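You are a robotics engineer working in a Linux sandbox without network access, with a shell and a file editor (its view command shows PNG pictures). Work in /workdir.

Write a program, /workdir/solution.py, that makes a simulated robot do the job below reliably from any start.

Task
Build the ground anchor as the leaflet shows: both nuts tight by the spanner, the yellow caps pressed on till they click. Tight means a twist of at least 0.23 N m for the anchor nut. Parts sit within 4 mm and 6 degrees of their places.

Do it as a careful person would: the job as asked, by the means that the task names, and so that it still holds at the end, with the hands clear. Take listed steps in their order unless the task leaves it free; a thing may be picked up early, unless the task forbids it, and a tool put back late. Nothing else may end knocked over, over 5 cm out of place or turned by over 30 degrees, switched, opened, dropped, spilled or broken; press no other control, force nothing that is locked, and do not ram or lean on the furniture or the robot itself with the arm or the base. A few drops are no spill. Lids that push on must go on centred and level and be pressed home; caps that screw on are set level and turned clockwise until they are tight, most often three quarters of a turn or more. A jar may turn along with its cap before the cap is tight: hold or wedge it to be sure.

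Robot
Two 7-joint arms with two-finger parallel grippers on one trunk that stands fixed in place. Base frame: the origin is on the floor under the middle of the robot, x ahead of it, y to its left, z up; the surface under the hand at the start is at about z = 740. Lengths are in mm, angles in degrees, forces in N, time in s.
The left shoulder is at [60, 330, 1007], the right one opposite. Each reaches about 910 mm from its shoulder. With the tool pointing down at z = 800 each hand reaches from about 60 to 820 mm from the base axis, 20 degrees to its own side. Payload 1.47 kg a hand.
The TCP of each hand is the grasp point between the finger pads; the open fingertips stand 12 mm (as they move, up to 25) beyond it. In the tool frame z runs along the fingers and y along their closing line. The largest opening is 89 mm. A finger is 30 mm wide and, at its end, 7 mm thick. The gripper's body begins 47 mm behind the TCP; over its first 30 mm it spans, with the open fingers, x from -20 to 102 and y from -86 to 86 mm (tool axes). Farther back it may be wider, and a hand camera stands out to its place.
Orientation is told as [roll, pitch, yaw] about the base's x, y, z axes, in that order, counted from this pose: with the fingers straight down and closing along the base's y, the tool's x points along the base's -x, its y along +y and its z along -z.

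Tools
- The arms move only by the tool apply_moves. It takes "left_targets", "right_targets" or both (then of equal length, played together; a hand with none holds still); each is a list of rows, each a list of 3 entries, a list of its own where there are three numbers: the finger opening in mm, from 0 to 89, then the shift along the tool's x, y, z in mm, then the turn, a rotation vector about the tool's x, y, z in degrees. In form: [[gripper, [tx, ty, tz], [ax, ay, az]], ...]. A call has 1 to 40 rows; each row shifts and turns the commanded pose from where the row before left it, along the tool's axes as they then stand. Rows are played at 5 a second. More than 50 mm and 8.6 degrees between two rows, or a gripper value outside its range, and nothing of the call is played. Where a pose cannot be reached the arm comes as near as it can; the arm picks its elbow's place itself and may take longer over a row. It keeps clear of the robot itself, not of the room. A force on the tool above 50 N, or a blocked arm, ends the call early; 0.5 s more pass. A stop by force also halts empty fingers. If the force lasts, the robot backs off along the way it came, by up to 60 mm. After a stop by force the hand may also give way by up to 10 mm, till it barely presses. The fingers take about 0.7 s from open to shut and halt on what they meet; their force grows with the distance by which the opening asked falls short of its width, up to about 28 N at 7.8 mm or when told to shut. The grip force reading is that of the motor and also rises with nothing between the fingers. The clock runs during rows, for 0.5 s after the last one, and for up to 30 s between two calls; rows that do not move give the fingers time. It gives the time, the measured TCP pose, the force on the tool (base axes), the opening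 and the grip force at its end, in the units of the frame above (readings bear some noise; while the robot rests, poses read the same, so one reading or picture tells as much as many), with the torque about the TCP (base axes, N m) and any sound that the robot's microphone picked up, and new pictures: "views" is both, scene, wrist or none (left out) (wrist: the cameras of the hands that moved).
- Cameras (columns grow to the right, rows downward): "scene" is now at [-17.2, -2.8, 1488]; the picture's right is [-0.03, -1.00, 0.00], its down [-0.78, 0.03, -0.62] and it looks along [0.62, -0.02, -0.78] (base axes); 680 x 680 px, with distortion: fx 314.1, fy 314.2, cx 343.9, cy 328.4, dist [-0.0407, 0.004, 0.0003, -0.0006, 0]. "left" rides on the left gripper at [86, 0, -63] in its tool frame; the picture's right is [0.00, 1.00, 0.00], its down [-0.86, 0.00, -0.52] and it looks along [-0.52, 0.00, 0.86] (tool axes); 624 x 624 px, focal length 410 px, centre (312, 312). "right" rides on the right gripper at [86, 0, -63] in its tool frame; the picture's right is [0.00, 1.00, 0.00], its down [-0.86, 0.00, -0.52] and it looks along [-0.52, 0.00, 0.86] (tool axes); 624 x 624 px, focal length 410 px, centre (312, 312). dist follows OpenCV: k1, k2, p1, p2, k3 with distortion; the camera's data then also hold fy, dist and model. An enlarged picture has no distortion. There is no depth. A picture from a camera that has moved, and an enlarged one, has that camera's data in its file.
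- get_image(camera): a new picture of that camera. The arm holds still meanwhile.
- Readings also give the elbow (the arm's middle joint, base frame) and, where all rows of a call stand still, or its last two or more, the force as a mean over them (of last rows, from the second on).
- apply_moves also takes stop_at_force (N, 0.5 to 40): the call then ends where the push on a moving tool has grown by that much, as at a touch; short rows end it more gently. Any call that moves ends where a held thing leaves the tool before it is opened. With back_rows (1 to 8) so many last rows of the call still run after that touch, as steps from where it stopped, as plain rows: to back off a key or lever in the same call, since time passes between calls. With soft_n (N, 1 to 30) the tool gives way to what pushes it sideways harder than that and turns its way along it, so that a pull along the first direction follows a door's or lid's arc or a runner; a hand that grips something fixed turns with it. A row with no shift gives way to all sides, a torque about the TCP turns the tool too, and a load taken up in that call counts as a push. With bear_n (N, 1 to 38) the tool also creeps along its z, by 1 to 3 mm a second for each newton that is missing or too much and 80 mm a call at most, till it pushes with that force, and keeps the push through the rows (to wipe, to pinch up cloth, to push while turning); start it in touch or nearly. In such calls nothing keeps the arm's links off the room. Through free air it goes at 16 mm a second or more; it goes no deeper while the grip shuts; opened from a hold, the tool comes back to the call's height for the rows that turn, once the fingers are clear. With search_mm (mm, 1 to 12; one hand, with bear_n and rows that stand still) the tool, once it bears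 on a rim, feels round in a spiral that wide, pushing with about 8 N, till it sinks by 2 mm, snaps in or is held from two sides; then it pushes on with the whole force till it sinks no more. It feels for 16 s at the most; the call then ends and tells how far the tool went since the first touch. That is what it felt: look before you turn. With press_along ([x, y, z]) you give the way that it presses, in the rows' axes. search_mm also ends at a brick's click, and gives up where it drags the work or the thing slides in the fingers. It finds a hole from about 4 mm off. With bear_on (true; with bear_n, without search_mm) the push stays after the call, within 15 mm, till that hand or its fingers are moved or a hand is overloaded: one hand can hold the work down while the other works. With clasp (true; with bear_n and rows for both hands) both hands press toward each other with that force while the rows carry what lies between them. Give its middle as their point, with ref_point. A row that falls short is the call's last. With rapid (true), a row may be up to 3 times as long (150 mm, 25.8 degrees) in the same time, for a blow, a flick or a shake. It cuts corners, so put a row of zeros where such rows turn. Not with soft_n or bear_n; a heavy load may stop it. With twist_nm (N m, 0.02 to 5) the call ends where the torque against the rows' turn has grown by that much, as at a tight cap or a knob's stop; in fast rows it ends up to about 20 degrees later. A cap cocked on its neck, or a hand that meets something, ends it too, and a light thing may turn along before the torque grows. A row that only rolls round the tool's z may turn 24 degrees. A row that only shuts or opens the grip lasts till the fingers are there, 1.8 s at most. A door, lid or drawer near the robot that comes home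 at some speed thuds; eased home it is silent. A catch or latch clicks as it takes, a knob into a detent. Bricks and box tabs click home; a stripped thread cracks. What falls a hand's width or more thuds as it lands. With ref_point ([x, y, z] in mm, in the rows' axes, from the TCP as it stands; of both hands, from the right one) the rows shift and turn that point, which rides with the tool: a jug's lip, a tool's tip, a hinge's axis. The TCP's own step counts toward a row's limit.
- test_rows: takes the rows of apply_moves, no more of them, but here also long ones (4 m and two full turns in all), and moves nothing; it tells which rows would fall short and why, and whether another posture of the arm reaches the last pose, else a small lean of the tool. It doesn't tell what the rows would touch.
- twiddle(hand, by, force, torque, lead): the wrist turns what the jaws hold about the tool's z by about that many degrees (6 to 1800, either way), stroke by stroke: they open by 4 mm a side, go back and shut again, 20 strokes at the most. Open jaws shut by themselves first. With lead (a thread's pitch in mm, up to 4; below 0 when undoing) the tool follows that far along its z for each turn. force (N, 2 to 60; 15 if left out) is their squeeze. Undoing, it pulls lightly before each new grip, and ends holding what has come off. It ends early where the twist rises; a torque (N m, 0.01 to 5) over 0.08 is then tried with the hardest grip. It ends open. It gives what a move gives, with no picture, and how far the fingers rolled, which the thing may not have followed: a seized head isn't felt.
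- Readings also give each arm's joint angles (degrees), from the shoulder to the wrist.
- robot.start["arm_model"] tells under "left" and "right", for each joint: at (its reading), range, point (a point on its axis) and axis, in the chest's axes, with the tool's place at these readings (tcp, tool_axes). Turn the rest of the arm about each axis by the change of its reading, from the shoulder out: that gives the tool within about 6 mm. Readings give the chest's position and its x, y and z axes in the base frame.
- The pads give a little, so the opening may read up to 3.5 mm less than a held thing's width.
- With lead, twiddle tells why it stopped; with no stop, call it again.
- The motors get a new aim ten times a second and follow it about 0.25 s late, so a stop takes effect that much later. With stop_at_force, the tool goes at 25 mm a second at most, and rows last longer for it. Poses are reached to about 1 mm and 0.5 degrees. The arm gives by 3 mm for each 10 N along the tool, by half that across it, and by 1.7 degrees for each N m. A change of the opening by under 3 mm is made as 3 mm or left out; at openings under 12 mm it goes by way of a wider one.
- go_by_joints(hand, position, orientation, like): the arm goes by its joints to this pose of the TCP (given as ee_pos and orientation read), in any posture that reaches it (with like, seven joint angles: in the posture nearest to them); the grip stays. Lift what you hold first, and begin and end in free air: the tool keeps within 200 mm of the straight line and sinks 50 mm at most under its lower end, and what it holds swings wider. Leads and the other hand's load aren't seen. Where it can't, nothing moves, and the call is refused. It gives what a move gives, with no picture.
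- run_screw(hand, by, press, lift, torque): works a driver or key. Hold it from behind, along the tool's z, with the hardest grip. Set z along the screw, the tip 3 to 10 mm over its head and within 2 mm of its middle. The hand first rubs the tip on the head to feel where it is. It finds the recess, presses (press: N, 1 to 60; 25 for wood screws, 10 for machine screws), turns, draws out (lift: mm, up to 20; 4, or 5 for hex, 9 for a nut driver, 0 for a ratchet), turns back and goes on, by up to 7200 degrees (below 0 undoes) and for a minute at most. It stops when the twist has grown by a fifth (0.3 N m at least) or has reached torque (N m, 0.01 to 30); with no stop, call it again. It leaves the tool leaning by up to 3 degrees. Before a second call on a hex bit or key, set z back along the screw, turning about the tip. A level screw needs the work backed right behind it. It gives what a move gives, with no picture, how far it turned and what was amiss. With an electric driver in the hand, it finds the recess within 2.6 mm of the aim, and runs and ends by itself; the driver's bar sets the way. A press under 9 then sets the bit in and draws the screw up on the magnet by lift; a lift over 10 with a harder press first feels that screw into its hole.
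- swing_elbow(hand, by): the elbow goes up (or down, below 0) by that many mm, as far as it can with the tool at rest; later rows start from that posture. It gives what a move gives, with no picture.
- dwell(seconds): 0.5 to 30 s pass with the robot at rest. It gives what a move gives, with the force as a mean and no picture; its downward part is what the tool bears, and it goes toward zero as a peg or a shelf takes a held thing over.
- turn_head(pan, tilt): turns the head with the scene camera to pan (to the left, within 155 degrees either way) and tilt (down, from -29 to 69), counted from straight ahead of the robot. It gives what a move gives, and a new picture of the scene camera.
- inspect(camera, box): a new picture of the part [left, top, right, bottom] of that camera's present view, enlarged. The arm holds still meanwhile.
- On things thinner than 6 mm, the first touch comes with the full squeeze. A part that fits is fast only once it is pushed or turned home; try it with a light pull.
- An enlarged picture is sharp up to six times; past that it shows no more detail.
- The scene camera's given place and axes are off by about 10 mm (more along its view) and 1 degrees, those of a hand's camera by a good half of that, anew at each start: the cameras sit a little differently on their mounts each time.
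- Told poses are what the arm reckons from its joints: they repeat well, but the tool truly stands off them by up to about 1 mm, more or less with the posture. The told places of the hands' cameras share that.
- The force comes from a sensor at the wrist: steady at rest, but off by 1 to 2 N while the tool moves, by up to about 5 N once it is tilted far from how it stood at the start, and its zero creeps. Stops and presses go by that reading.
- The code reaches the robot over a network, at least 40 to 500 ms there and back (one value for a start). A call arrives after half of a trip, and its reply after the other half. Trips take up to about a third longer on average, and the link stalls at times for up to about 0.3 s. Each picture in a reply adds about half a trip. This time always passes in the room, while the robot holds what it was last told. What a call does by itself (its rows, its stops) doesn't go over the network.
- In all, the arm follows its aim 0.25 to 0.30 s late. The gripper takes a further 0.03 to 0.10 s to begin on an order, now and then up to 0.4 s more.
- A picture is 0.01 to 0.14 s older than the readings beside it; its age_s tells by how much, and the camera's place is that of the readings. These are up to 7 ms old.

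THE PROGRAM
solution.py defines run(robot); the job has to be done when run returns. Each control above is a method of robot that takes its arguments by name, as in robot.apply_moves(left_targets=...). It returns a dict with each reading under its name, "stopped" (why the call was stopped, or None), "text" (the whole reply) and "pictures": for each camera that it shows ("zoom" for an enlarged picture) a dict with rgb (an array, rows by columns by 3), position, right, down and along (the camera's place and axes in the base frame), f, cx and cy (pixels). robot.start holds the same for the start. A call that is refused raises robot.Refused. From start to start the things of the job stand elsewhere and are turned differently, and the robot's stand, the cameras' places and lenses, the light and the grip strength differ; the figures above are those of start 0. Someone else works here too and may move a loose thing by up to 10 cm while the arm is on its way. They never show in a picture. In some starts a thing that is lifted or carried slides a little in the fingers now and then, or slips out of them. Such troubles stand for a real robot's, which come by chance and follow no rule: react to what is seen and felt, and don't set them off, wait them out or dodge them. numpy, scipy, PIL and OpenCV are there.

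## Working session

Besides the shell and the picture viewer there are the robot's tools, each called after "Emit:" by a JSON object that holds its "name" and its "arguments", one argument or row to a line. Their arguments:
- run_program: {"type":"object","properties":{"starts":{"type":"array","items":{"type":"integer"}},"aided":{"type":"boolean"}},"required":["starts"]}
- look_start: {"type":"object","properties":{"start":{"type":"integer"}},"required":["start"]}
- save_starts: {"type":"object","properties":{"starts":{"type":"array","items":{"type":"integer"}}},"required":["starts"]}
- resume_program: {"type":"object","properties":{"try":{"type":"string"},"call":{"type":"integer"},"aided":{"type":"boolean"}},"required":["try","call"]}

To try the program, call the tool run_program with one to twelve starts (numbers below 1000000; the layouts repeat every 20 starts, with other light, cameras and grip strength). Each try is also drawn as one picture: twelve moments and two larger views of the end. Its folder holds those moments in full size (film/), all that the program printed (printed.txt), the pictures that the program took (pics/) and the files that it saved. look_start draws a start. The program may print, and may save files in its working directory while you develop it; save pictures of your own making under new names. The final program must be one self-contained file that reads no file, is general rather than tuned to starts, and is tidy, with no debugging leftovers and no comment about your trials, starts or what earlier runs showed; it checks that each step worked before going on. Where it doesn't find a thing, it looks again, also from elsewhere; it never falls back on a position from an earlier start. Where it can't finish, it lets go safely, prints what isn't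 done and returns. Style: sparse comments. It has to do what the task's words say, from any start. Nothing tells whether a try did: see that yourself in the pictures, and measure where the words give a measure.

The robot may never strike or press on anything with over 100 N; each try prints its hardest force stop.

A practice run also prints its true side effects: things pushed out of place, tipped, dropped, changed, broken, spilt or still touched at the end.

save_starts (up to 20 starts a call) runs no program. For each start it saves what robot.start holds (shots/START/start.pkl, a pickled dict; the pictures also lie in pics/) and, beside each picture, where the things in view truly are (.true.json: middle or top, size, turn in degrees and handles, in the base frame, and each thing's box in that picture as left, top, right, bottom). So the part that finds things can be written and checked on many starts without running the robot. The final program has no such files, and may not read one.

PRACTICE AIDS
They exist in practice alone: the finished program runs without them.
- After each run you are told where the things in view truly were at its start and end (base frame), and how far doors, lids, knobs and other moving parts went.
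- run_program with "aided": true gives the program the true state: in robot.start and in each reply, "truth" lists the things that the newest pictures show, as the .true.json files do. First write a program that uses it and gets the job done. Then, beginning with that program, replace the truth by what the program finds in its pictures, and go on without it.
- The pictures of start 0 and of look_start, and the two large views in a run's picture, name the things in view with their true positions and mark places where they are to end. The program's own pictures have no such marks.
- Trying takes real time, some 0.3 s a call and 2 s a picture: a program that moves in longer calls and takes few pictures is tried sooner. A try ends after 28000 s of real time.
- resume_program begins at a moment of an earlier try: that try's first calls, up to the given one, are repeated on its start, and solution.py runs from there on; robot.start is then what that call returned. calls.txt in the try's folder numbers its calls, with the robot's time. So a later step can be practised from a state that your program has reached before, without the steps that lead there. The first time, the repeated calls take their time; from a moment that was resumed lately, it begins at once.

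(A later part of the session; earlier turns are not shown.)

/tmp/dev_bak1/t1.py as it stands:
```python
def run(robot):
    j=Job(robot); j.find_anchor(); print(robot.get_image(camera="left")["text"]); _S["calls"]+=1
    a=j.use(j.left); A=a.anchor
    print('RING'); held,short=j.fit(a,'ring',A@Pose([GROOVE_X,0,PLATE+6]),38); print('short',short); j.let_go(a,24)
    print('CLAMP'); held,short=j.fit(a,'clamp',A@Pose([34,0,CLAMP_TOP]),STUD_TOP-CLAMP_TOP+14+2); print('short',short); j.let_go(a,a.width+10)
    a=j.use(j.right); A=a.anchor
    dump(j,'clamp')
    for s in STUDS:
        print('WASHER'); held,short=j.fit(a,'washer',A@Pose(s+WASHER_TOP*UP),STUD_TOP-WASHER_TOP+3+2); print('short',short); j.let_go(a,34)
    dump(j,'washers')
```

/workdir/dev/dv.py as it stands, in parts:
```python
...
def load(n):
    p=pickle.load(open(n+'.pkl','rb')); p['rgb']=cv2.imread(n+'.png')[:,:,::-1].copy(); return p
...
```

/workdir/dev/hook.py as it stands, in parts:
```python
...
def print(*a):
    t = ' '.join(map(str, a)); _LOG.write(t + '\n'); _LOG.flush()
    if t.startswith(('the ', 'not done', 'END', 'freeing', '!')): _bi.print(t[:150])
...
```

```bash
cd /workdir/dev && cat p5_steps.py; cat hook.py mk.sh build.sh last.sh off.py
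```

```text
# ---------------------------------------------------------------- the job

class Job(Bench):
    def __init__(self, robot):
        super().__init__(robot)
        left, right = self.left, self.right
        self.steps = [("the ring laid in its groove", left, self.lay_ring), ("the clamp put on", left, self.lay_clamp)]
        for text, arm, action in (("washer put on", right, self.lay_washer), ("nut run down", right, self.run_nut),
                                  ("nut tightened", left, self.tighten), ("cap pressed on", right, self.press_cap)):
            self.steps += [(f"the {side} {text}", arm, partial(action, stud=stud))
                           for side, stud in zip(("left", "right"), STUDS)]
        self.steps.insert(8, ("the spanner put back", left, self.return_spanner))

    def build(self):
        """Works through the steps. Each looks at its own result; after a miss it first looks what is there."""
        while self.steps:
            name, arm, action = self.steps[0]
            for attempt in range(6):
                try:
                    self.use(arm)
                    if attempt:
                        self.find_again(arm)
                    action(arm, again=attempt > 0)
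                    break
                except Trouble as trouble:
                    print(f"{name}: {trouble}")
                    self.clear(arm)
            else:
                return
            self.steps.pop(0)

    def clear(self, arm):
        for _ in range(3):
            try:
                return self.free_hand(arm)
            except Trouble as trouble:
                print(f"freeing the {arm.side} hand: {trouble}")

    # ---- bringing parts to the anchor

    def sight(self, arm, shape, place, view):
        """Corrects the anchor's pose by a mark on it; tells whether the mark was where it belongs."""
        guess = arm.anchor @ place
        pose = locate(view, shape, guess, 4, (2.0, 0.7, 0.05), 3 if shape is STUD_PAIR else 30)
        if pose:
            R = spin(pose.yaw) if shape is STUD_PAIR else arm.anchor.R
            arm.anchor = Pose(pose.p - R @ place.p, R)
        return pose

    def bring(self, arm, place, hover):
        """Carries the held part to just over its place, by the studs or the nut as they are seen from there."""
        def goal(height):
            return (arm.anchor @ place).raised(height) @ arm.held.inv()

        shape, mark = STUD_PAIR, Pose([STUDS[0][0], 0, STUD_TOP])
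        if arm.part is CAP:
            shape, mark = NUT_SHAPE, Pose([*place.p[:2], NUT_TOP])
        if arm.part is RING:
            self.go(arm, goal(hover + 8))
        else:
            for extra in (0, 20, 10):
                stand = goal(hover + 12)
                front = arm.held(arm.part.shape.edges[:, :3])[:, 0].max()
                rear = (stand.inv() @ arm.anchor @ mark)(shape.edges[:, :3])[:, 0].min()
                self.go(arm, stand.shifted((rear - max(front, 15) + 5 - extra) * unit(stand.R[:, 0] * [1, 1, 0])))
                if self.sight(arm, shape, mark, arm.look(arm.anchor(mark.p), shape.radius + 6)):
                    break
                if extra == 20:
                    self.find_again(arm)
        self.in_hand(arm)
        for _ in range(3):
            if Pose(R=goal(hover).R @ DOWN).tilt > 14:
                raise Trouble(f"the {arm.part.name} sits askew in the fingers")
            arm.move(goal(hover + 6), goal(hover))
            if self.in_hand(arm) < 0.4:
                break
        return goal(0)

    def set_on(self, arm, part, place, hover, on, stop=-1.5, yaw=180):
        """Fetches a part and lowers it till it bears, less than on above its place; it stays in the fingers."""
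        self.take(arm, part, None if part.round else place)
        if part.round:
            place = Pose(place.p, spin(yaw + (Pose(R=DOWN) @ arm.held).yaw))
        for _ in range(2):
            goal = self.bring(arm, place, hover)
            arm.feel(goal.raised(stop), 2, step=0.7)
            if arm.pose.p[2] - goal.p[2] > on:
                arm.bear(3, search_mm=3)
            if arm.pose.p[2] - goal.p[2] < on:
                return
            arm.rise(hover)
        raise Trouble(f"the {part.name} did not go on")

    def built(self, part, place):
        self.fitted.append((part, place))
        self.blocks += part.blocks(place)

    def sits(self, arm, part, place, shift, angle):
        pose = self.see(arm, part, place, (3.0, 3.0, 4.0))
        if pose is None:
            return False
        off = (arm.anchor @ place).inv() @ pose
        return norm(off.p) < shift and (off.tilt if part.round else norm(vector_of(off.R))) < angle

    def lay(self, arm, again, part, place, shift, **how):
        if not (again and self.sits(arm, part, place, shift, 4)):
            self.set_on(arm, part, place, **how)
            self.let_go(arm)
            if not self.sits(arm, part, place, shift, 4):
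                raise Trouble(f"the {part.name} does not sit in its place")
        self.built(part, place)

    def lay_ring(self, arm, again):
        self.lay(arm, again, RING, Pose([GROOVE_X, 0, PLATE + 6]), 2.8, hover=38, on=4)

    def lay_clamp(self, arm, again):
        self.lay(arm, again, CLAMP, Pose([STUDS[0][0], 0, CLAMP_TOP]), 2.2, hover=32, on=4)

    def lay_washer(self, arm, again, stud):
        place = Pose(stud + WASHER_TOP * UP)
        if again:
            self.push_down(arm, place)
        self.lay(arm, again, WASHER, place, 2.2, hover=17, on=8, stop=4)

    def push_down(self, arm, place):
        """Strokes down the stud with a fingertip on either side, which frees a washer that hangs askew."""
        flat = Pose(arm.anchor(place.p) + tip_reach(14) * UP, hand_axes(arm.anchor.yaw + 180))
        self.go(arm, flat.raised(28), 14)
        for _ in range(2):
            if arm.feel(flat.raised(4), 3, step=0.8):
                break
            arm.bear(5, search_mm=2)
        arm.rise(30)

    # ---- nuts

    def run_nut(self, arm, again, stud):
        place = Pose(stud + NUT_TOP * UP)
        nut = again and self.see(arm, NUT, place.raised(4), (2.0, 6.0, 3.0))
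        if nut and norm((nut.p - arm.anchor(stud))[:2]) < 3:
            self.go(arm, self.nut_grip(arm, nut).raised(16), 27)
            arm.feel(self.nut_grip(arm, nut), 4)
        else:
            self.set_on(arm, NUT, place, hover=15, on=10.2, stop=7)
            arm.bear(5)
            arm.part = None
        above = 9.5
        for _ in range(7):
            stopped = arm.twiddle(720, lead=PITCH, torque=FINGER_TWIST)
            guess = Pose(arm.anchor(place.raised(max(above - 3, 0)).p), spin(hand_yaw(arm.pose)))
            nut = locate(arm.look(guess.p, 20), NUT_SHAPE, guess, 6, (2.0, 4.0, 1.0), 30)
            if nut is None:
                arm.rise(30)
                nut = self.see(arm, NUT, place.raised(max(above - 3, 0)), (2.0, 4.0, 1.0))
                if nut is None:
                    raise Trouble("the nut is not on its stud")
                self.go(arm, self.nut_grip(arm, nut).raised(16), 27)
            above = nut.p[2] - arm.anchor(place.p)[2]
            if stopped and above < 1.3:
                arm.rise(30)
                return self.built(NUT, place)
            arm.move(arm.aim.raised(2), rest=0)
            arm.feel(self.nut_grip(arm, nut), 4)
        raise Trouble("the nut did not run down")

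    @staticmethod
    def nut_grip(arm, nut):
        yaw = hand_yaw(arm.aim) - np.clip(arm.roll(arm.aim), -30, 30)
        return Pose(nut.p + (tip_reach(17) - 6) * UP, hand_axes(yaw + wrap(nut.yaw - yaw, 60)))

    def tighten(self, arm, again, stud):
        """Slides the spanner onto the nut and pulls it round clockwise, taking a new bite where the swing ends."""
        self.take(arm, SPANNER)
        middle, end = (25, -50) if stud[1] > 0 else (40, -38)
        for _ in range(4):
            nut, rest = self.engage(arm, Pose(stud + NUT_TOP * UP), middle)

            def twist():
                force, torque = arm.reading("force") - rest[0], arm.reading("ft_torque") - rest[1]
                return torque[2] + np.cross(arm.pose.p - nut.p, force)[2] / 1000

            def swing(angle):
                along = (arm.pose @ arm.held).R[:, 0]
                relief = np.clip(0.1 * (arm.reading("force") - rest[0]) @ along, -1, 1) * along
                return arm.move(arm.aim.turned(angle * UP, nut.p).shifted(relief), rest=2)

            most = 0.0
            while most < TIGHT_TWIST and (arm.anchor.inv() @ arm.pose @ arm.held).yaw > end and swing(-2.5):
                most = max(most, twist())
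            for _ in range(6):
                swing(0.8)
                if twist() < 0.08:
                    break
            swing(1.0)
            engaged = self.on_nut(arm, nut)
            self.disengage(arm, twist)
            if most >= TIGHT_TWIST and engaged:
                return
        raise Trouble("the nut did not come tight")

    def engage(self, arm, place, middle):
        """Slides the jaw over the nut's flats; gives the nut's pose and the sensor's readings in free air."""
        def goal(back, lift=0.0):
            yaw = arm.anchor.yaw + middle
            yaw += wrap(nut.yaw - JAW_ANGLE - yaw, 60) if nut else 0
            point = arm.anchor(place.p) - back * spin(yaw + JAW_ANGLE)[:, 0]
            return Pose(point + (0.4 + lift) * UP, spin(yaw)) @ arm.held.inv()

        def look():
            view = arm.look((arm.anchor(place.p) + arm.pose(arm.held.p)) / 2, 36)
            self.in_hand(arm, view)
            return self.sight(arm, NUT_SHAPE, place, view)

        for _ in range(4):
            nut = None
            self.go(arm, goal(26, 16))
            nut = look()
            if nut is None:
                self.find_again(arm)
                middle += 7
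                continue
            middle = (arm.anchor.inv() @ goal(26) @ arm.held).yaw
            self.go(arm, goal(26, 16))
            if arm.feel(goal(26), 3, step=3):
                nut = look() or nut
                arm.move(goal(22), rest=3)
                rest = arm.reading("force"), arm.reading("ft_torque")
                arm.feel(goal(4.5), 10)
                if norm((arm.pose(arm.held.p) - nut.p)[:2]) < 6.5:
                    return nut, rest
                arm.feel(goal(24), 15, step=3)
            arm.rise(16)
        raise Trouble("the spanner did not go onto the nut")

    @staticmethod
    def on_nut(arm, nut):
        """Whether the nut is seen between the jaws."""
        view = arm.look(nut.p, 26)
        head = locate(view, HEAD_SHAPE, view.tool @ arm.held, 5, (3.0, 1.0, 0.7))
        return norm(((head or view.tool @ arm.held).p - nut.p)[:2]) < 8

    @staticmethod
    def disengage(arm, twist):
        head = arm.pose @ arm.held
        out = -spin(head.yaw + JAW_ANGLE)[:, 0]
        for _ in range(6):
            left = 16 - (arm.pose(arm.held.p) - head.p) @ out
            if left < 1 or arm.feel(arm.aim.shifted(left * out), 10, step=2):
                break
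            arm.move(arm.aim.turned((0.7 if twist() > -0.04 else -0.7) * UP, arm.pose(arm.held.p)), rest=2)
        arm.rise(16)

    def return_spanner(self, arm, again):
        if again:
            self.take(arm, SPANNER)
        origin = arm.origin
        self.put_back(arm)
        view = arm.look(origin.p, 30)
        if locate(view, HEAD_SHAPE, origin, 8, (5.0, 4.0, 2.0)) is None:
            raise Trouble("the spanner does not lie where it was")

    # ---- caps

    def press_cap(self, arm, again, stud):
        place = Pose(stud + CAP_TOP * UP)
        if not again:
            arm.clicks = 0
        cap = again and self.see(arm, CAP, place, (2.0, 2.0, 4.0))
        if not cap:
            self.set_on(arm, CAP, place, hover=15, on=4, yaw=-90)
            arm.bear(8)
            self.let_go(arm)
        top = Pose(arm.anchor(place.p) + (1 + tip_reach(0)) * UP, hand_axes(arm.anchor.yaw - 90))
        if not arm.clicks:
            self.go(arm, top.raised(12), 0)
            arm.set_grip(0)
            arm.feel(top.raised(-3), 4)
            rest = arm.reading("force")
            for _ in range(20):
                force = arm.reading("force") - rest
                if arm.clicks or force[2] > 41:
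                    break
                push = np.r_[np.clip(0.15 * force[:2], -0.8, 0.8), -1.6]
                arm.play([arm.aim.shifted(push)] * 3)
            arm.rise(30)
        if not self.sits(arm, CAP, place, 3.5, 5):
            raise Trouble("the cap does not sit on its nut")
        if not arm.clicks:
            raise Trouble("the cap did not click")
        self.built(CAP, place)


def run(robot):
    job = Job(robot)
    try:
        job.build()
    finally:
        for arm in (job.left, job.right):
            if arm.part:
                job.clear(arm)
            job.park(arm)
    for name, _, _ in job.steps:
        print(f"not done: {name}")


# ---- dev hook
import pickle as _pk, time as _time, traceback as _tb
np.set_printoptions(precision=2, suppress=True, linewidth=220)
import builtins as _bi
_LOG = open('log.txt', 'w')
def print(*a):
    t = ' '.join(map(str, a)); _LOG.write(t + '\n'); _LOG.flush()
    if t.startswith(('the ', 'not done', 'END', 'freeing', '!')): _bi.print(t[:150])
_S = dict(n=0, calls=0, verbose=True, save=True, job=None)
_call = Arm.call
def _c(self, control, **a):
    r = _call(self, control, **a); _S['calls'] += 1
    extra = [k for k in r['text'].split('\n') if not k.startswith(('left_', 'right_', 'time_s', 'chest', 'head')) and 'joints allow' not in k and k.strip()]
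    extra = [e.replace("the force on the tool changed by as much as was asked; the commanded pose now lies on the row's line, as far along as the tool got", 'touch') for e in extra]
    extra = [e.replace('; the commanded pose is now the measured one', '') for e in extra]
    if control not in ('inspect', 'get_image') and (_S['verbose'] or extra):
        s = self.side
        print(f"  #{_S['calls']} t{r['time_s']} {s[0]} {control[:5]} p{r[s+'_ee_pos']} o{r[s+'_orientation']} F{r[s+'_force']} T{r[s+'_ft_torque']} w{r[s+'_gripper_width']}/{r[s+'_grasp_force']} E{np.round(r[s+'_elbow']).astype(int).tolist()} J{np.round(r[s+'_joint angles']).astype(int).tolist()}".replace(', ', ' '), *extra)
    return r
Arm.call = _c
_look = Arm.look
def _l(self, point=None, radius=None):
    v = _look(self, point, radius); _S['calls'] += 1; _S['n'] += 1; v.n = _S['n']
    if _S['save']:
        cv2.imwrite(f"v{v.n:03d}.png", np.clip(v.image / np.float32(self.gains), 0, 255).round().astype(np.uint8)[:, :, ::-1])
        an = self.anchor
        _pk.dump(dict(cam=(v.camera.p, v.camera.R), tool=(v.tool.p, v.tool.R), opening=v.opening, f=v.f, centre=v.centre, gains=self.gains, side=self.side, anchor=None if an is None else (an.p, an.R), point=point), open(f"v{v.n:03d}.pkl", 'wb'))
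    return v
Arm.look = _l
def ps(p, ref=None):
    if p is None: return 'None'
    if ref is not None: p = ref.inv() @ p
    l, y = lean_and_yaw(p.R if p.R[2, 2] > 0 else p.R @ DOWN)
    return '[%.2f %.2f %.2f | %.1f %.1f y%.1f]' % (*p.p, l[0], l[1], y)
_refine = refine
def refine(views, shape, start, leeway, prior=None):
    pose, sup = _refine(views, shape, start, leeway, prior)
    if shape.name not in ('rivet',):
        v = views[0]; n = getattr(v, 'n', 0)
        print(f"    v{n} {shape.name} {ps(pose)} sup {sup:.2f} col {shape.coloured(v, pose)}" + (f" tool {ps(Pose(R=DOWN) @ v.tool.inv() @ pose)}" if v.tool is not None and norm(v.tool.p - pose.p) < 110 else ''))
        if _S['save']:
            im = getattr(v, 'ov', None)
            if im is None: im = v.ov = np.ascontiguousarray(np.clip(255 * (v.image / 255) ** .7, 0, 255).astype(np.uint8))
            P = shape.outline(pose, v.camera.p)[0]
            for u in v.pixels(P[v.shows(P)]): cv2.circle(im, tuple(np.round(u * 8).astype(int).tolist()), 9, (0, 255, 0) if sup > .5 else (255, 0, 255), -1, cv2.LINE_AA, 3)
            cv2.putText(im, f'v{n}', (5, 22), 0, .8, (255, 255, 0), 2)
            cv2.imwrite(f"o{n:03d}.jpg", im[:, :, ::-1])
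    return pose, sup
_cal = Bench.calibrate
def _k(self, arm):
    vb = _S['verbose']; _S['verbose'] = False
    _cal(self, arm); _S['verbose'] = vb
    d = CAMERA_MOUNT.inv() @ arm.mount
    print('CAL', arm.side, d.p, vector_of(d.R), ps(arm.anchor), arm.gains, 'call', _S['calls'])
Bench.calibrate = _k
def _P(p): return None if p is None else (p.p.tolist(), p.R.tolist())
def _U(p): return None if p is None else Pose(*p)
_PARTS = {p.name: p for p in (RING, CLAMP, WASHER, NUT, CAP, SPANNER)}
def dump(job, name):
    st = {}
    for a in (job.left, job.right):
        st[a.side] = dict(mount=_P(a.mount), gains=np.array(a.gains).tolist(), anchor=_P(a.anchor), aim=_P(a.aim), grip=a.grip, part=a.part and a.part.name, held=_P(a.held), origin=_P(a.origin))
    st.update(rough=_P(job.rough), left_steps=len(job.steps), fitted=[(p.name, _P(q)) for p, q in job.fitted], call=_S['calls'])
    open(name + '.state', 'w').write(repr(st))
def restore(job, st):
    for a in (job.left, job.right):
        s = st[a.side]; a.mount = _U(s['mount']); a.gains = np.array(s['gains']); a.anchor = _U(s['anchor']); a.aim = _U(s['aim']); a.grip = s['grip']
        a.part = _PARTS.get(s['part']); a.held = _U(s['held']); a.origin = _U(s['origin'])
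    job.rough = _U(st['rough']); job.steps = job.steps[len(job.steps) - st['left_steps']:]
    for n, q in st['fitted']: job.built(_PARTS[n], _U(q))
class _Proxy:
    def __init__(s, robot):
        s._r = robot; s.Refused = robot.Refused
        s.start = dict(robot.dwell(seconds=0.5)); s.start['pictures'] = {c: robot.get_image(camera=c)['pictures'][c] for c in ('left', 'right')}
    def __getattr__(s, k): return getattr(s._r, k)
def resumed(robot, st):
    j = Job(_Proxy(robot)); restore(j, st); _S['calls'] = st['call'] + 3; _S['job'] = j
    return j
_use = Bench.use
_init = Job.__init__
def _in(self, robot): _init(self, robot); _S['job'] = self
Job.__init__ = _in
_T0 = _time.time()
def _u(self, arm):
    _use(self, arm); n = 11 - len(self.steps); _S['job'] = self
    k = _S.setdefault('tries', {}).setdefault(n, 0); _S['tries'][n] += 1
    print(f'STEP {n}.{k} {self.steps[0][0]} call {_S["calls"]} t {arm.reply["time_s"]} real {_time.time() - _T0:.0f} cpu {_time.process_time():.0f}'); dump(self, f's{n}_{k}')
Bench.use = _u
_sight = Job.sight
def _si(self, arm, shape, place, view):
    old = arm.anchor; p = _sight(self, arm, shape, place, view)
    print('  SIGHT', shape.name, p and ps(Pose(arm.anchor(place.p), arm.anchor.R), old @ Pose(place.p))); return p
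Job.sight = _si
_see = Bench.see
def _se(self, arm, part, place, *a, **k):
    p = _see(self, arm, part, place, *a, **k); print('  SEE', part.name, ps(p, arm.anchor @ place)); return p
Bench.see = _se
_ih = Bench.in_hand
def _i(self, arm, view=None):
    r = _ih(self, arm, view)
    if r > 0.6: print('  SLID %.2f' % r, ps(Pose(R=DOWN) @ arm.held))
    return r
Bench.in_hand = _i
_br = Job.bring
def _b(self, arm, place, hover):
    g = _br(self, arm, place, hover); print('  GOAL', ps(g)); return g
Job.bring = _b
_run = run
def run(robot):
    if 'STATE' not in globals(): _run(robot)
    else:
        j = resumed(robot, STATE); j.build(); [j.park(a) for a in (j.left, j.right)]
    print('END left', len(_S['job'].steps), 't', max(a.reply['time_s'] for a in (_S['job'].left, _S['job'].right)), 'real %.0f cpu %.0f' % (_time.time() - _T0, _time.process_time()))
#!/bin/bash
# mk.sh [statefile|-] [test.py] -> solution.py with hook, STATE and test
cd /workdir
if [ -n "$1" ] && [ "$1" != "-" ]; then echo "STATE = $(cat $1)" > /tmp/state.py; grep -o "'call': [0-9]*" $1; else echo "" > /tmp/state.py; fi
dev/build.sh dev/hook.py /tmp/state.py $2
#!/bin/bash
# build.sh [extra files...]  -> solution.py
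cd /workdir; cat dev/p1_geometry.py dev/p2_vision.py dev/p3_arm.py dev/p4_job.py dev/p5_steps.py "$@" > solution.py; python3 -c "import ast;ast.parse(open('/workdir/solution.py').read())"
#!/bin/bash
cd /workdir; d=$(ls -d runs/* | tail -${1:-1} | head -1); echo $d; cut -c1-${2:-190} $d/log.txt
import pickle, numpy as np, cv2
for _f in ('p1_geometry','p2_vision','p3_arm','p4_job','p5_steps'): exec(open(f'/workdir/dev/{_f}.py').read())
np.set_printoptions(precision=2, suppress=True, linewidth=200)
def ld(run, n):
    p = pickle.load(open(f'/workdir/runs/{run}/v{n:03d}.pkl', 'rb')); rgb = cv2.imread(f'/workdir/runs/{run}/v{n:03d}.png')[:, :, ::-1]
    v = View(dict(rgb=rgb, f=p['f'][0], fy=p['f'][1], cx=p['centre'][0] + .5, cy=p['centre'][1] + .5), Pose(*p['cam']), Pose(*p['tool']), p['opening'], p['gains'])
    v.anchor = p['anchor'] and Pose(*p['anchor']); v.point = p['point']; v.n = n
    return v
def ps(p, ref=None):
    if p is None: return 'None'
    if ref is not None: p = ref.inv() @ p
    l, y = lean_and_yaw(p.R if p.R[2, 2] > 0 else p.R @ DOWN)
    return '[%.2f %.2f %.2f | %.1f %.1f y%.1f]' % (*p.p, l[0], l[1], y)
def intool(v, p): return ps(Pose(R=DOWN) @ v.tool.inv() @ p)
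def ov(v, items, scale=1, gamma=.7):
    im = np.ascontiguousarray(np.clip(255 * (v.image / 255) ** gamma, 0, 255).astype(np.uint8))
    im = cv2.resize(im, None, fx=scale, fy=scale, interpolation=cv2.INTER_CUBIC)
    for (shape, pose), col in zip(items, [(0, 255, 0), (255, 0, 255), (255, 255, 0)]):
        P = shape.outline(pose, v.camera.p)[0]
        for u in v.pixels(P[v.shows(P)]): cv2.circle(im, tuple(np.round(((u + .5) * scale - .5) * 8).astype(int).tolist()), 9, col, -1, cv2.LINE_AA, 3)
    return im
def out(ims, cols=3, name='/tmp/m.png'):
    H = max(i.shape[0] for i in ims); W = max(i.shape[1] for i in ims); rows = (len(ims) + cols - 1) // cols; cols = min(cols, len(ims))
    M = np.zeros((rows * H, cols * W, 3), np.uint8)
    for k, i in enumerate(ims):
        if i.ndim == 2: i = np.dstack([i] * 3)
        M[(k // cols) * H:(k // cols) * H + i.shape[0], (k % cols) * W:(k % cols) * W + i.shape[1]] = np.clip(i, 0, 255)
    cv2.imwrite(name, M[:, :, ::-1])
```

View /workdir/start0/pics/000_scene.png

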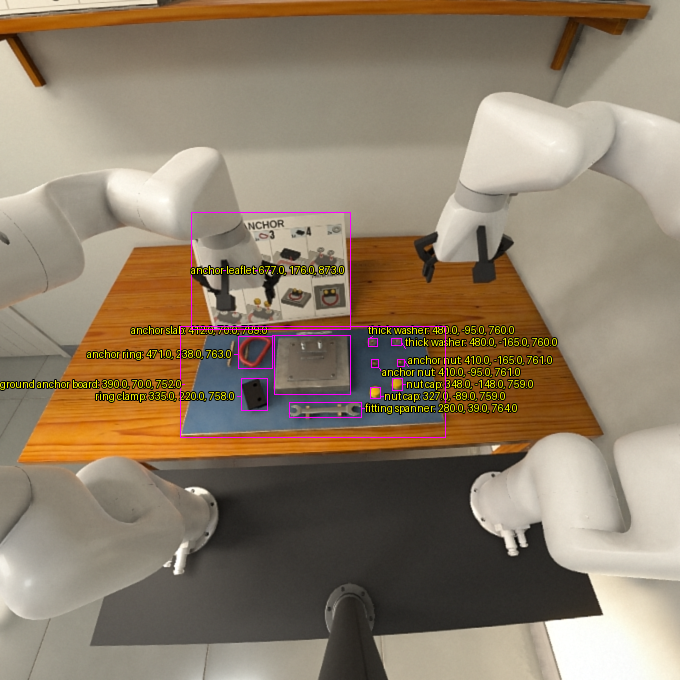

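```bash
cd /workdir && ls; ls runs | tail -30; ls shots; nproc; free -g; for s in 20 21 24 25 26 27 28 29 31 32 33 35; do echo == $s; grep -E "^(CAL|the |not done|END|freeing)" runs/018_start$s/log.txt | cut -c1-170; done
```

```text
dev
pics
runs
shots
solution.py
start0
002_start2
003_start2
004_start2
005_start2
006_start2
007_start2
008_start2
009_start2
010_start2
011_start2
012_start2
013_start2
014_start3
015_start10
015_start3
016_start10
017_start10
018_start20
018_start21
018_start24
018_start25
018_start26
018_start27
018_start28
018_start29
018_start31
018_start32
018_start33
018_start35
019_start20
0
1
10
11
12
13
14
15
16
17
18
19
2
3
4
5
6
7
8
9
2
               total        used        free      shared  buff/cache   available
Mem:               3           0           3           0           0           3
Swap:              0           0           0
== 20
CAL left [ 0.67  3.28 12.22] [-0.43  0.22  0.17] [411.17 69.95 792.69 | 0.0 0.0 y0.0] [0.96 0.98 1.06] call 21
CAL right [-0.45 -3.57 -3.52] [-0.12 -0.13 -0.08] [411.62 70.21 793.05 | 0.0 0.0 y0.0] [0.93 1.   1.08] call 80
the left nut tightened: the rivets could not be made out
the left nut tightened: a move was cut short
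the left nut tightened: the rivets could not be made out
the left nut tightened: the rivets could not be made out
the left nut tightened: the rivets could not be made out
the left nut tightened: the rivets could not be made out
not done: the left nut tightened
not done: the right nut tightened
not done: the spanner put back
not done: the left cap pressed on
not done: the right cap pressed on
END left 5 t 877.7 real 1006 cpu 25
== 21
CAL left [-0.12 -5.81 -2.62] [ 0.02 -0.16  0.04] [461.15 20.10 792.60 | 0.0 0.0 y0.0] [0.97 0.98 1.06] call 21
the ring laid in its groove: no ring could be picked up
the ring laid in its groove: no ring could be picked up
the ring laid in its groove: no ring could be picked up
the ring laid in its groove: no ring could be picked up
the ring laid in its groove: no ring could be picked up
the ring laid in its groove: no ring could be picked up
not done: the ring laid in its groove
not done: the clamp put on
not done: the left washer put on
not done: the right washer put on
not done: the left nut run down
not done: the right nut run down
not done: the left nut tightened
not done: the right nut tightened
not done: the spanner put back
not done: the left cap pressed on
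not done: the right cap pressed on
END left 11 t 442.4 real 330 cpu 38
== 24
CAL left [ 2.97 -3.56  2.33] [-0.26 -0.37  0.42] [411.00 70.06 792.44 | 0.0 0.0 y-0.0] [0.9  1.   1.13] call 21
CAL right [-3.81  0.5  -6.7 ] [-0.29  0.65 -0.28] [410.24 69.35 792.36 | 0.0 0.0 y-0.0] [0.91 1.   1.1 ] call 79
the left nut run down: the rivets could not be made out
the left nut run down: the rivets could not be made out
the left nut run down: the rivets could not be made out
the left nut run down: the rivets could not be made out
the left nut run down: the rivets could not be made out
the left cap pressed on: a move was cut short
END left 0 t 1259.9 real 1503 cpu 31
== 25
CAL left [ 2.47 -1.05 -2.27] [ 0.09 -0.59 -0.05] [461.03 20.49 792.63 | 0.0 0.0 y0.0] [0.92 0.99 1.1 ] call 21
CAL right [-0.05 -2.45 -5.38] [ 0.46 -0.29 -0.24] [461.44 20.34 793.31 | 0.0 0.0 y0.1] [0.9  1.01 1.12] call 81
END left 0 t 808.7 real 1052 cpu 20
== 26
the ring laid in its groove: the rivets could not be made out
CAL left [  3.56   5.07 -13.53] [ 0.02  0.5  -0.44] [410.99 20.00 792.60 | 0.0 0.0 y0.1] [1.05 0.96 1.  ] call 50
CAL right [-3.74  3.92 -5.  ] [0.29 0.59 0.86] [410.63 19.89 793.33 | 0.0 0.0 y0.0] [0.95 0.98 1.08] call 118
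END left 0 t 869.7 real 1035 cpu 21
== 27
CAL left [-3.83 -0.9   1.29] [ 0.04 -0.23 -0.  ] [410.62 20.46 792.19 | 0.0 0.0 y0.0] [0.93 0.99 1.09] call 21
CAL right [ -3.72  -3.91 -12.25] [-0.23 -0.11  0.18] [410.87 20.31 792.63 | 0.0 0.0 y0.0] [0.97 0.99 1.04] call 90
the left nut tightened: a move was cut short
END left 0 t 835.5 real 1040 cpu 34
== 28
the ring laid in its groove: the rivets could not be made out
the ring laid in its groove: the rivets could not be made out
the ring laid in its groove: the rivets could not be made out
the ring laid in its groove: the rivets could not be made out
the ring laid in its groove: the rivets could not be made out
the ring laid in its groove: the rivets could not be made out
not done: the ring laid in its groove
not done: the clamp put on
not done: the left washer put on
not done: the right washer put on
not done: the left nut run down
not done: the right nut run down
not done: the left nut tightened
not done: the right nut tightened
not done: the spanner put back
not done: the left cap pressed on
not done: the right cap pressed on
== 29
CAL left [4.07 7.08 5.79] [ 0.02  0.34 -0.65] [410.56 20.73 792.14 | 0.0 0.0 y0.1] [0.96 0.97 1.08] call 21
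CAL right [-0.95  0.42  4.22] [-0.39 -0.29 -0.34] [411.91 20.63 792.77 | 0.0 0.0 y0.0] [0.91 0.98 1.14] call 79
the left nut run down: the rivets could not be made out
the left nut run down: the rivets could not be made out
the left nut run down: the rivets could not be made out
the left nut run down: the rivets could not be made out
the left nut tightened: the rivets could not be made out
the left nut tightened: the rivets could not be made out
the left nut tightened: the rivets could not be made out
the left nut tightened: the rivets could not be made out
the left nut tightened: the rivets could not be made out
the left nut tightened: the rivets could not be made out
not done: the left nut tightened
not done: the right nut tightened
not done: the spanner put back
not done: the left cap pressed on
not done: the right cap pressed on
END left 5 t 1186.5 real 1302 cpu 57
== 31
CAL left [ 0.38 -4.36  6.69] [0.33 0.19 0.13] [510.39 69.79 792.40 | 0.0 0.0 y-0.0] [0.94 0.99 1.08] call 21
the clamp put on: a move was cut short
CAL right [-0.77  4.22  6.21] [ 0.72 -0.17  0.77] [510.48 70.22 793.39 | 0.0 0.0 y0.0] [0.95 0.99 1.06] call 99
the left nut run down: the rivets could not be made out
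the left nut run down: the rivets could not be made out
the left nut run down: the rivets could not be made out
the left nut run down: the rivets could not be made out
the left nut run down: the rivets could not be made out
freeing the right hand: a move was cut short
END left 0 t 1279.3 real 1421 cpu 32
== 32
CAL left [ 1.1  -1.19 -3.6 ] [0.43 0.06 0.03] [511.03 20.33 793.25 | 0.0 0.0 y-0.0] [0.92 1.01 1.08] call 21
CAL right [-1.73  1.19  3.14] [-0.34 -0.25 -0.77] [511.07 20.49 793.36 | 0.0 0.0 y-0.0] [0.98 0.99 1.03] call 79
the left nut run down: the rivets could not be made out
the left nut run down: the rivets could not be made out
the left nut run down: the rivets could not be made out
the left nut run down: the rivets could not be made out
the left nut run down: the rivets could not be made out
END left 0 t 1086.8 real 1238 cpu 29
== 33
CAL left [-0.4  -2.09 -4.82] [ 0.17  0.3  -0.12] [410.72 20.18 792.40 | 0.0 0.0 y0.0] [0.96 0.98 1.07] call 21
the left washer put on: the rivets could not be made out
the left washer put on: the rivets could not be made out
the left washer put on: the rivets could not be made out
the left washer put on: the rivets could not be made out
the left washer put on: the rivets could not be made out
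the left washer put on: the rivets could not be made out
not done: the left washer put on
not done: the right washer put on
not done: the left nut run down
not done: the right nut run down
not done: the left nut tightened
not done: the right nut tightened
not done: the spanner put back
not done: the left cap pressed on
not done: the right cap pressed on
END left 9 t 442.6 real 308 cpu 20
== 35
the ring laid in its groove: a move was cut short
the ring laid in its groove: a move was cut short
the ring laid in its groove: a move was cut short
the ring laid in its groove: a move was cut short
the ring laid in its groove: a move was cut short
the ring laid in its groove: a move was cut short
not done: the ring laid in its groove
not done: the clamp put on
not done: the left washer put on
not done: the right washer put on
not done: the left nut run down
not done: the right nut run down
not done: the left nut tightened
not done: the right nut tightened
not done: the spanner put back
not done: the left cap pressed on
not done: the right cap pressed on
```

```bash
cd /workdir && cut -c1-230 runs/019_start20/log.txt | head -40; cat dev/t1.py dev/t2.py | head -80; python3 - <<'E'
import pickle, numpy as np
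s=pickle.load(open('/workdir/shots/0/start.pkl','rb'))
print(s.keys())
import pprint; pprint.pprint(s['arm_model'], width=200)
for k in range(20):
    s=pickle.load(open(f'/workdir/shots/{k}/start.pkl','rb'))
    print(k, s['left_ee_pos'], s['left_joint angles'], s['left_elbow'], '|', s['right_ee_pos'], s['right_joint angles'], s['right_elbow'])
E
```

```text
! start [445.  49. 871.] -111 E [ 308. -351. 1170.] [163. -55. -99. 105. -57.  74.  11.]
  #181 t718.4 r swing p[445.2 48.9 871.2] o[0.4 0.2 -110.8] F[-0.8 0.2 0.2] T[-0.02 -0.11 0.0] w26.2/0.0 E[245 -305 1239] J[174 -33 -121 107 -33 59 -2] right hand out of reach, approached as far as the arm can: row 1
! swung [445.  49. 871.] -111 E [ 245. -305. 1239.] [ 174.  -33. -121.  107.  -33.   59.   -2.]
! head pan, tilt: [14.2, 51.5]
  #182 t722.8 r apply p[361.6 -254.1 999.9] o[0.5 0.1 -117.2] F[-0.4 0.0 -0.2] T[0.0 -0.07 0.0] w26.2/0.1 E[50 -545 1213] J[77 -53 -46 139 -35 85 -14] the right forearm leant on something, up to 26 N stops so far: 1 stopped in row
! park [ 362. -254. 1000.] -117 E [  50. -545. 1213.] [ 77. -53. -46. 139. -35.  85. -14.]
  #183 t726.0 r apply p[479.6 -164.2 821.2] o[0.6 -0.3 -89.9] F[-0.4 -0.2 -0.2] T[0.04 -0.05 -0.01] w26.2/0.0 E[218 -451 1228] J[128 -39 -102 128 -50 54 -33] stops so far: 1
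! go [ 480. -164.  821.] -90 E [ 218. -451. 1228.] [ 128.  -39. -102.  128.  -50.   54.  -33.]
  #184 t729.8 r apply p[444.7 92.2 870.8] o[-0.1 -0.3 -179.9] F[-0.4 0.0 0.3] T[0.01 -0.06 0.0] w26.2/0.0 E[297 -301 1184] J[175 -49 -110 97 -49 70 77] stops so far: 1
! go [445.  92. 871.] -180 E [ 297. -301. 1184.] [ 175.  -49. -110.   97.  -49.   70.   77.]
  #185 t733.3 r apply p[410.0 -165.7 819.6] o[-0.1 -0.1 -179.9] F[-0.4 0.2 0.1] T[-0.02 -0.05 0.0] w26.2/0.1 E[194 -493 1217] J[115 -44 -89 141 -56 57 66] stops so far: 1
! go [ 410. -166.  820.] -180 E [ 194. -493. 1217.] [115. -44. -89. 141. -56.  57.  66.]
  #186 t737.3 r apply p[444.7 92.1 870.6] o[0.0 0.1 -90.1] F[-0.4 0.0 0.1] T[0.01 -0.06 -0.01] w26.2/0.1 E[321 -315 1149] J[172 -59 -100 96 -60 78 -8] stops so far: 1
! go [445.  92. 871.] -90 E [ 321. -315. 1149.] [ 172.  -59. -100.   96.  -60.   78.   -8.]
  #187 t742.2 r apply p[339.9 -165.3 820.1] o[-0.2 -0.1 150.0] F[-0.5 0.0 -0.1] T[0.01 -0.07 -0.02] w26.2/0.1 E[145 -492 1242] J[102 -39 -75 154 -52 51 98] stops so far: 1
! go [ 340. -165.  820.] 150 E [ 145. -492. 1242.] [102. -39. -75. 154. -52.  51.  98.]
  #188 t745.4 r apply p[444.5 47.5 869.7] o[0.1 0.1 -179.9] F[-0.4 0.1 -0.2] T[0.0 -0.05 -0.01] w26.2/0.1 E[280 -332 1208] J[166 -44 -109 106 -46 66 74] stops so far: 1
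! go [444.  48. 870.] -180 E [ 280. -332. 1208.] [ 166.  -44. -109.  106.  -46.   66.   74.]
  #189 t748.7 r apply p[354.7 -224.2 990.4] o[0.4 0.1 -132.9] F[-0.4 0.0 -0.1] T[0.01 -0.05 -0.01] w26.2/0.2 E[129 -576 1159] J[96 -65 -51 138 -46 94 18] the right forearm leant on something, up to 19 N stops so far: 2 stopped in 


def run(robot):
    j = resumed(robot, STATE); arm = j.right; arm.aim = arm.pose
    def show(t): print('!', t, arm.pose.p.round(), round(hand_yaw(arm.pose)), 'E', arm.reading('elbow').round(), arm.reading('joint angles').round())
    show('start')
    arm.call('swing_elbow', hand='right', by=200); show('swung'); print('!', arm.reply['text'][-200:].split('\n')[-1])
    j.park(arm); show('park')
    for p, yaw in (((480, -165, 820), -90), ((445, 92, 870), 180), ((410, -165, 820), 180), ((445, 92, 870), -90), ((340, -165, 820), 150), ((445, 48, 870), 180), ((330, -300, 1020), -120)):
        j.go(arm, Pose(p, hand_axes(yaw))); show('go')
    arm.call('swing_elbow', hand='right', by=200); show('swung')
    arm.call('swing_elbow', hand='right', by=200); show('swung')
    arm.call('swing_elbow', hand='right', by=-30); show('down')
def run(robot):
    j=resumed(robot,STATE,178); a=j.right; A=a.anchor; a.aim=a.pose; a.grip=3.5
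    part=PARTS['spanner']
    found=Pose([280.88,-84.04,767.91],spin(-89.6)); held=Pose([-69.35,1.85,17.01],hand_axes(179.9)).inv()
    for s in STUDS:
        nut=A@Pose(s+NUT_TOP*UP)
        top=nut.p[2]-8+1.2+7
        def sp(nut,yaw,back,z): 
            R=spin(yaw); return Pose([*(nut.p+spin(yaw+JAW_ANGLE)@[-back,0,0])[:2],top+z],R)
        j.go(a,sp(nut,15,26,15)@held.inv())
        v=a.look(nut.p,20); nut=j.locate(v,NUT,nut,4,(2,0.3,.5),30); print('nut',ps(nut))
        yaw=25+wrap(nut.yaw-JAW_ANGLE-25,60)
        j.go(a,sp(nut,yaw,26,15)@held.inv())
        a.move(sp(nut,yaw,26,0)@held.inv())
        v=a.look(a.pose(held.p)+spin(yaw+JAW_ANGLE)@[11,0,0],32)
        held=v.tool.inv()@j.locate(v,SPANNER_HEAD,v.tool@held,5,(2,0.7,0.5))
        nut=j.locate(v,NUT,nut,4,(2,0.3,.5),5); print('nut',ps(nut))
        yaw=25+wrap(nut.yaw-JAW_ANGLE-25,60)
        a.move(sp(nut,yaw,22,0)@held.inv(),rest=3)
        base=a.reading('force'),a.reading('ft_torque')
        for back in (10,6,4,3,2):
            ok=a.feel(sp(nut,yaw,back,0)@held.inv(),8); print(back,ok,ps(a.pose@held,nut))
        a.look(nut.p,25)
        def tw():
            F,T=a.reading('force')-base[0],a.reading('ft_torque')-base[1]
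            return T[2]+np.cross(a.pose.p-nut.p,F)[2]/1000
        _S['verbose']=False; out=[]
        for i in range(30):
            a.move(a.aim.turned([0,0,-2.5],nut.p),rest=2); out.append(tw())
            if tw()>0.5: break
        for i in range(8):
            a.move(a.aim.turned([0,0,1],nut.p),rest=2); out.append(tw())
            if tw()<0.05: break
        print(np.array(out)); _S['verbose']=True
        a.look(nut.p,25)
        print(a.feel(a.aim.shifted(spin((a.pose@held).yaw+JAW_ANGLE)@[-24,0,0]),12,step=3))
    j.go(a,found.raised(12)@held.inv())
    held=j.in_hand(a,part,held)
    a.move(found.raised(6)@held.inv())
    print(a.feel(found.raised(-2)@held.inv(),2.5),ps(a.pose@held))
    j.let_go(a,24)
    dump(j,'tight')
    part=PARTS['cap']
    for s in STUDS:
        held=j.take(a,part)
        target=A@Pose(s+(WASHER_TOP+15.8)*UP); target=Pose(target.p, spin(A.yaw + (Pose(R=DOWN) @ held).yaw))
        held=j.bring(a,part,held,target.raised(11+5))
        goal=target@held.inv(); print('goal',ps(goal))
        ok=a.feel(goal.raised(-1),4); print('ok',ok,'short',a.pose.p[2]-goal.p[2])
        a.look(target.p,25)
        for f in (10,20,30,38):
            a.bear(f); print(f,'short',a.pose.p[2]-goal.p[2])
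            if 'click' in a.reply['text']: break
        a.look(target.p,25)
        j.let_go(a,33)
        a.look(target.p,25)
dict_keys(['stopped', 'text', 'time_s', 'left_ee_pos', 'left_orientation', 'left_force', 'left_ft_torque', 'left_gripper_width', 'left_grasp_force', 'left_joint angles', 'left_elbow', 'right_ee_pos', 'right_orientation', 'right_force', 'right_ft_torque', 'right_gripper_width', 'right_grasp_force', 'right_joint angles', 'right_elbow', 'chest position', 'chest axes', 'head pan, tilt', 'pictures', 'arm_model'])
{'left': {'at': [38.77, -17.32, -15.02, 124.39, -4.7, 72.39, -154.15],
          'axis': [[0.0, 0.0, -1.0], [0.6261, 0.7797, 0.0], [0.2321, -0.1864, -0.9547], [0.4118, 0.908, -0.0772], [-0.8583, 0.4149, 0.302], [0.4355, 0.9002, 0.001], [-0.0009, -0.0007, 1.0]],
          'point': [[60.0, 330.0, 0.0], [60.0, 330.0, 0.0], [-8.0, 384.6, 279.7], [38.3, 364.9, 294.8], [356.0, 218.3, 265.0], [356.0, 218.3, 265.0], [424.5, 185.3, 168.0]],
          'range': [[-175.0, 175.0], [-116.0, 118.0], [-175.0, 175.0], [-3.0, 181.0], [-175.0, 175.0], [-95.0, 178.0], [-175.0, 175.0]],
          'slides': [False, False, False, False, False, False, False],
          'tcp': [424.6, 185.4, 18.3],
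          'tool_axes': [[-1.0, -0.0005, -0.0009], [-0.0005, 1.0, 0.0007], [0.0009, 0.0007, -1.0]]},
 'right': {'at': [78.36, -35.28, -43.72, 117.92, -23.56, 89.26, -139.31],
           'axis': [[0.0, 0.0, 1.0], [-0.9794, 0.2018, 0.0], [-0.1165, -0.5657, 0.8163], [-0.5941, 0.6984, 0.3992], [0.7579, 0.6523, -0.0134], [-0.6523, 0.7579, -0.0006], [0.0, -0.0008, -1.0]],
           'point': [[60.0, -330.0, 0.0], [60.0, -330.0, 0.0], [25.9, -495.7, 239.2], [67.6, -472.7, 261.1], [348.1, -272.2, 327.6], [348.1, -272.2, 327.6], [405.7, -222.7, 230.5]],
           'range': [[-175.0, 175.0], [-116.0, 118.0], [-175.0, 175.0], [-3.0, 181.0], [-175.0, 175.0], [-95.0, 178.0], [-175.0, 175.0]],
           'slides': [False, False, False, False, False, False, False],
           'tcp': [405.7, -222.8, 80.7],
           'tool_axes': [[-1.0, -0.0005, 0.0], [-0.0005, 1.0, -0.0008], [0.0, -0.0008, -1.0]]}}
0 [424.6, 185.3, 1025.3] [38.8, -17.3, -15.0, 124.4, -4.7, 72.4, -154.2] [38.0, 365.2, 1301.9] | [405.9, -222.5, 1087.6] [78.4, -35.3, -43.7, 117.9, -23.6, 89.3, -139.3] [68.1, -473.0, 1268.0]
1 [439.8, 143.4, 1027.4] [40.3, -10.9, -12.9, 118.3, -2.8, 72.4, -151.9] [64.0, 341.9, 1304.0] | [350.5, -173.9, 1103.8] [63.2, -32.1, -24.8, 120.6, -12.7, 89.1, -138.0] [28.2, -442.9, 1280.9]
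2 [445.1, 128.5, 1045.0] [52.6, -9.5, -23.0, 113.5, -3.8, 75.2, -149.0] [75.9, 343.0, 1304.1] | [413.7, -207.1, 1023.0] [79.4, -33.0, -48.2, 126.5, -24.6, 78.2, -138.6] [75.2, -465.1, 1272.0]
3 [454.8, 85.8, 1040.9] [28.8, -2.9, 2.9, 108.1, 0.1, 74.9, -148.3] [90.9, 309.9, 1302.3] | [424.7, -372.5, 1089.4] [-60.9, -30.7, 40.3, 117.2, 19.4, 87.3, 154.2] [34.0, -213.2, 1279.0]
4 [432.1, 165.1, 1039.7] [39.7, -14.4, -14.1, 119.5, -3.6, 74.5, -152.9] [50.0, 355.1, 1302.9] | [408.3, -218.2, 1036.2] [78.5, -35.8, -46.7, 125.9, -25.6, 81.3, -138.1] [68.9, -477.2, 1266.0]
5 [446.6, 119.9, 1006.2] [26.8, -7.0, 1.7, 118.1, 0.2, 68.8, -151.6] [74.0, 320.8, 1304.3] | [434.8, -289.4, 1026.7] [65.6, -31.9, -47.6, 125.7, -23.7, 78.3, -152.3] [43.9, -459.8, 1274.0]
6 [445.8, 124.9, 1035.6] [52.4, -8.9, -22.6, 114.6, -3.6, 73.6, -149.0] [76.9, 340.0, 1304.1] | [433.2, -296.1, 1015.7] [67.1, -34.3, -49.7, 127.6, -26.2, 77.5, -151.2] [44.1, -471.8, 1268.0]
7 [375.3, 112.1, 1108.6] [60.2, -19.3, -20.6, 111.8, -6.7, 86.4, -138.9] [51.1, 383.2, 1300.0] | [382.7, -260.3, 1083.9] [74.2, -43.6, -40.8, 123.0, -26.8, 92.5, -139.1] [46.1, -506.0, 1246.8]
8 [363.6, 144.3, 1091.7] [61.3, -26.1, -22.8, 119.2, -10.0, 85.1, -138.7] [37.0, 415.0, 1290.9] | [385.8, -255.7, 1057.7] [73.4, -43.1, -42.1, 127.0, -27.3, 88.0, -139.0] [45.0, -504.8, 1248.0]
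9 [455.3, 84.8, 1034.7] [28.8, -2.7, 3.0, 108.9, 0.2, 73.8, -148.3] [92.0, 309.0, 1302.0] | [476.6, -334.5, 1045.2] [-70.6, -26.2, 57.6, 115.8, 22.4, 79.9, 159.8] [66.8, -216.9, 1282.0]
10 [453.5, 92.7, 1028.7] [28.6, -3.7, 2.4, 111.0, 0.1, 72.7, -148.9] [88.1, 311.9, 1302.9] | [405.9, -221.8, 1053.0] [77.8, -36.2, -45.2, 123.8, -25.0, 84.1, -138.6] [66.0, -477.9, 1265.1]
11 [355.4, 164.8, 1105.6] [61.1, -29.6, -23.1, 119.1, -11.2, 88.4, -138.9] [27.9, 430.0, 1286.1] | [422.1, -190.1, 1014.7] [81.0, -29.1, -49.8, 125.7, -22.6, 75.2, -138.9] [82.2, -448.0, 1279.9]
12 [359.4, 154.5, 1092.9] [61.6, -28.2, -23.3, 120.3, -10.9, 85.8, -138.7] [32.1, 424.1, 1288.0] | [440.1, -266.9, 1080.3] [89.8, -43.4, -54.6, 114.2, -34.1, 93.8, -138.4] [102.0, -509.0, 1240.9]
13 [385.1, 71.5, 1090.2] [33.6, -12.1, 4.3, 109.5, 1.0, 82.6, -142.3] [49.0, 331.9, 1304.0] | [449.8, -328.6, 1004.4] [69.9, -35.2, -56.6, 126.1, -29.6, 77.0, -153.9] [50.9, -482.0, 1263.1]
14 [438.3, 147.5, 1028.7] [40.1, -11.7, -13.0, 118.8, -2.8, 72.4, -152.0] [61.2, 345.0, 1304.1] | [535.9, -242.7, 1005.4] [-69.3, 28.1, 93.7, 107.5, -28.9, 76.4, -147.8] [157.2, -438.0, 1266.8]
15 [386.3, 69.4, 1109.8] [37.7, -11.3, 0.8, 105.5, 0.1, 85.7, -141.3] [55.0, 332.9, 1305.0] | [414.9, -276.8, 1052.3] [85.7, -49.7, -51.6, 123.0, -37.0, 92.6, -135.5] [86.0, -535.2, 1221.1]
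16 [381.7, 84.1, 1097.5] [42.3, -13.9, -4.2, 110.0, -1.0, 84.0, -141.7] [47.9, 346.1, 1304.2] | [421.5, -281.1, 1072.6] [85.8, -47.5, -51.4, 118.7, -35.3, 94.6, -137.6] [87.1, -525.9, 1229.0]
17 [384.5, 74.1, 1069.7] [39.9, -12.8, -1.4, 113.5, -0.3, 79.2, -141.4] [50.0, 340.0, 1303.9] | [411.0, -212.4, 1065.3] [79.0, -33.9, -45.4, 120.7, -23.5, 85.0, -139.0] [71.0, -467.1, 1270.9]
18 [444.4, 130.5, 1021.9] [48.7, -9.3, -19.7, 117.3, -3.3, 71.4, -149.8] [74.1, 341.1, 1304.0] | [412.7, -209.5, 1060.1] [79.4, -33.5, -45.9, 121.2, -23.5, 84.0, -138.8] [73.0, -466.1, 1272.0]
19 [446.3, 122.7, 1010.7] [51.4, -8.0, -21.9, 117.8, -3.2, 69.6, -149.1] [80.0, 336.1, 1304.0] | [406.8, -220.4, 1053.2] [78.0, -35.8, -45.3, 123.6, -24.9, 84.0, -138.6] [67.1, -476.1, 1265.9]
```

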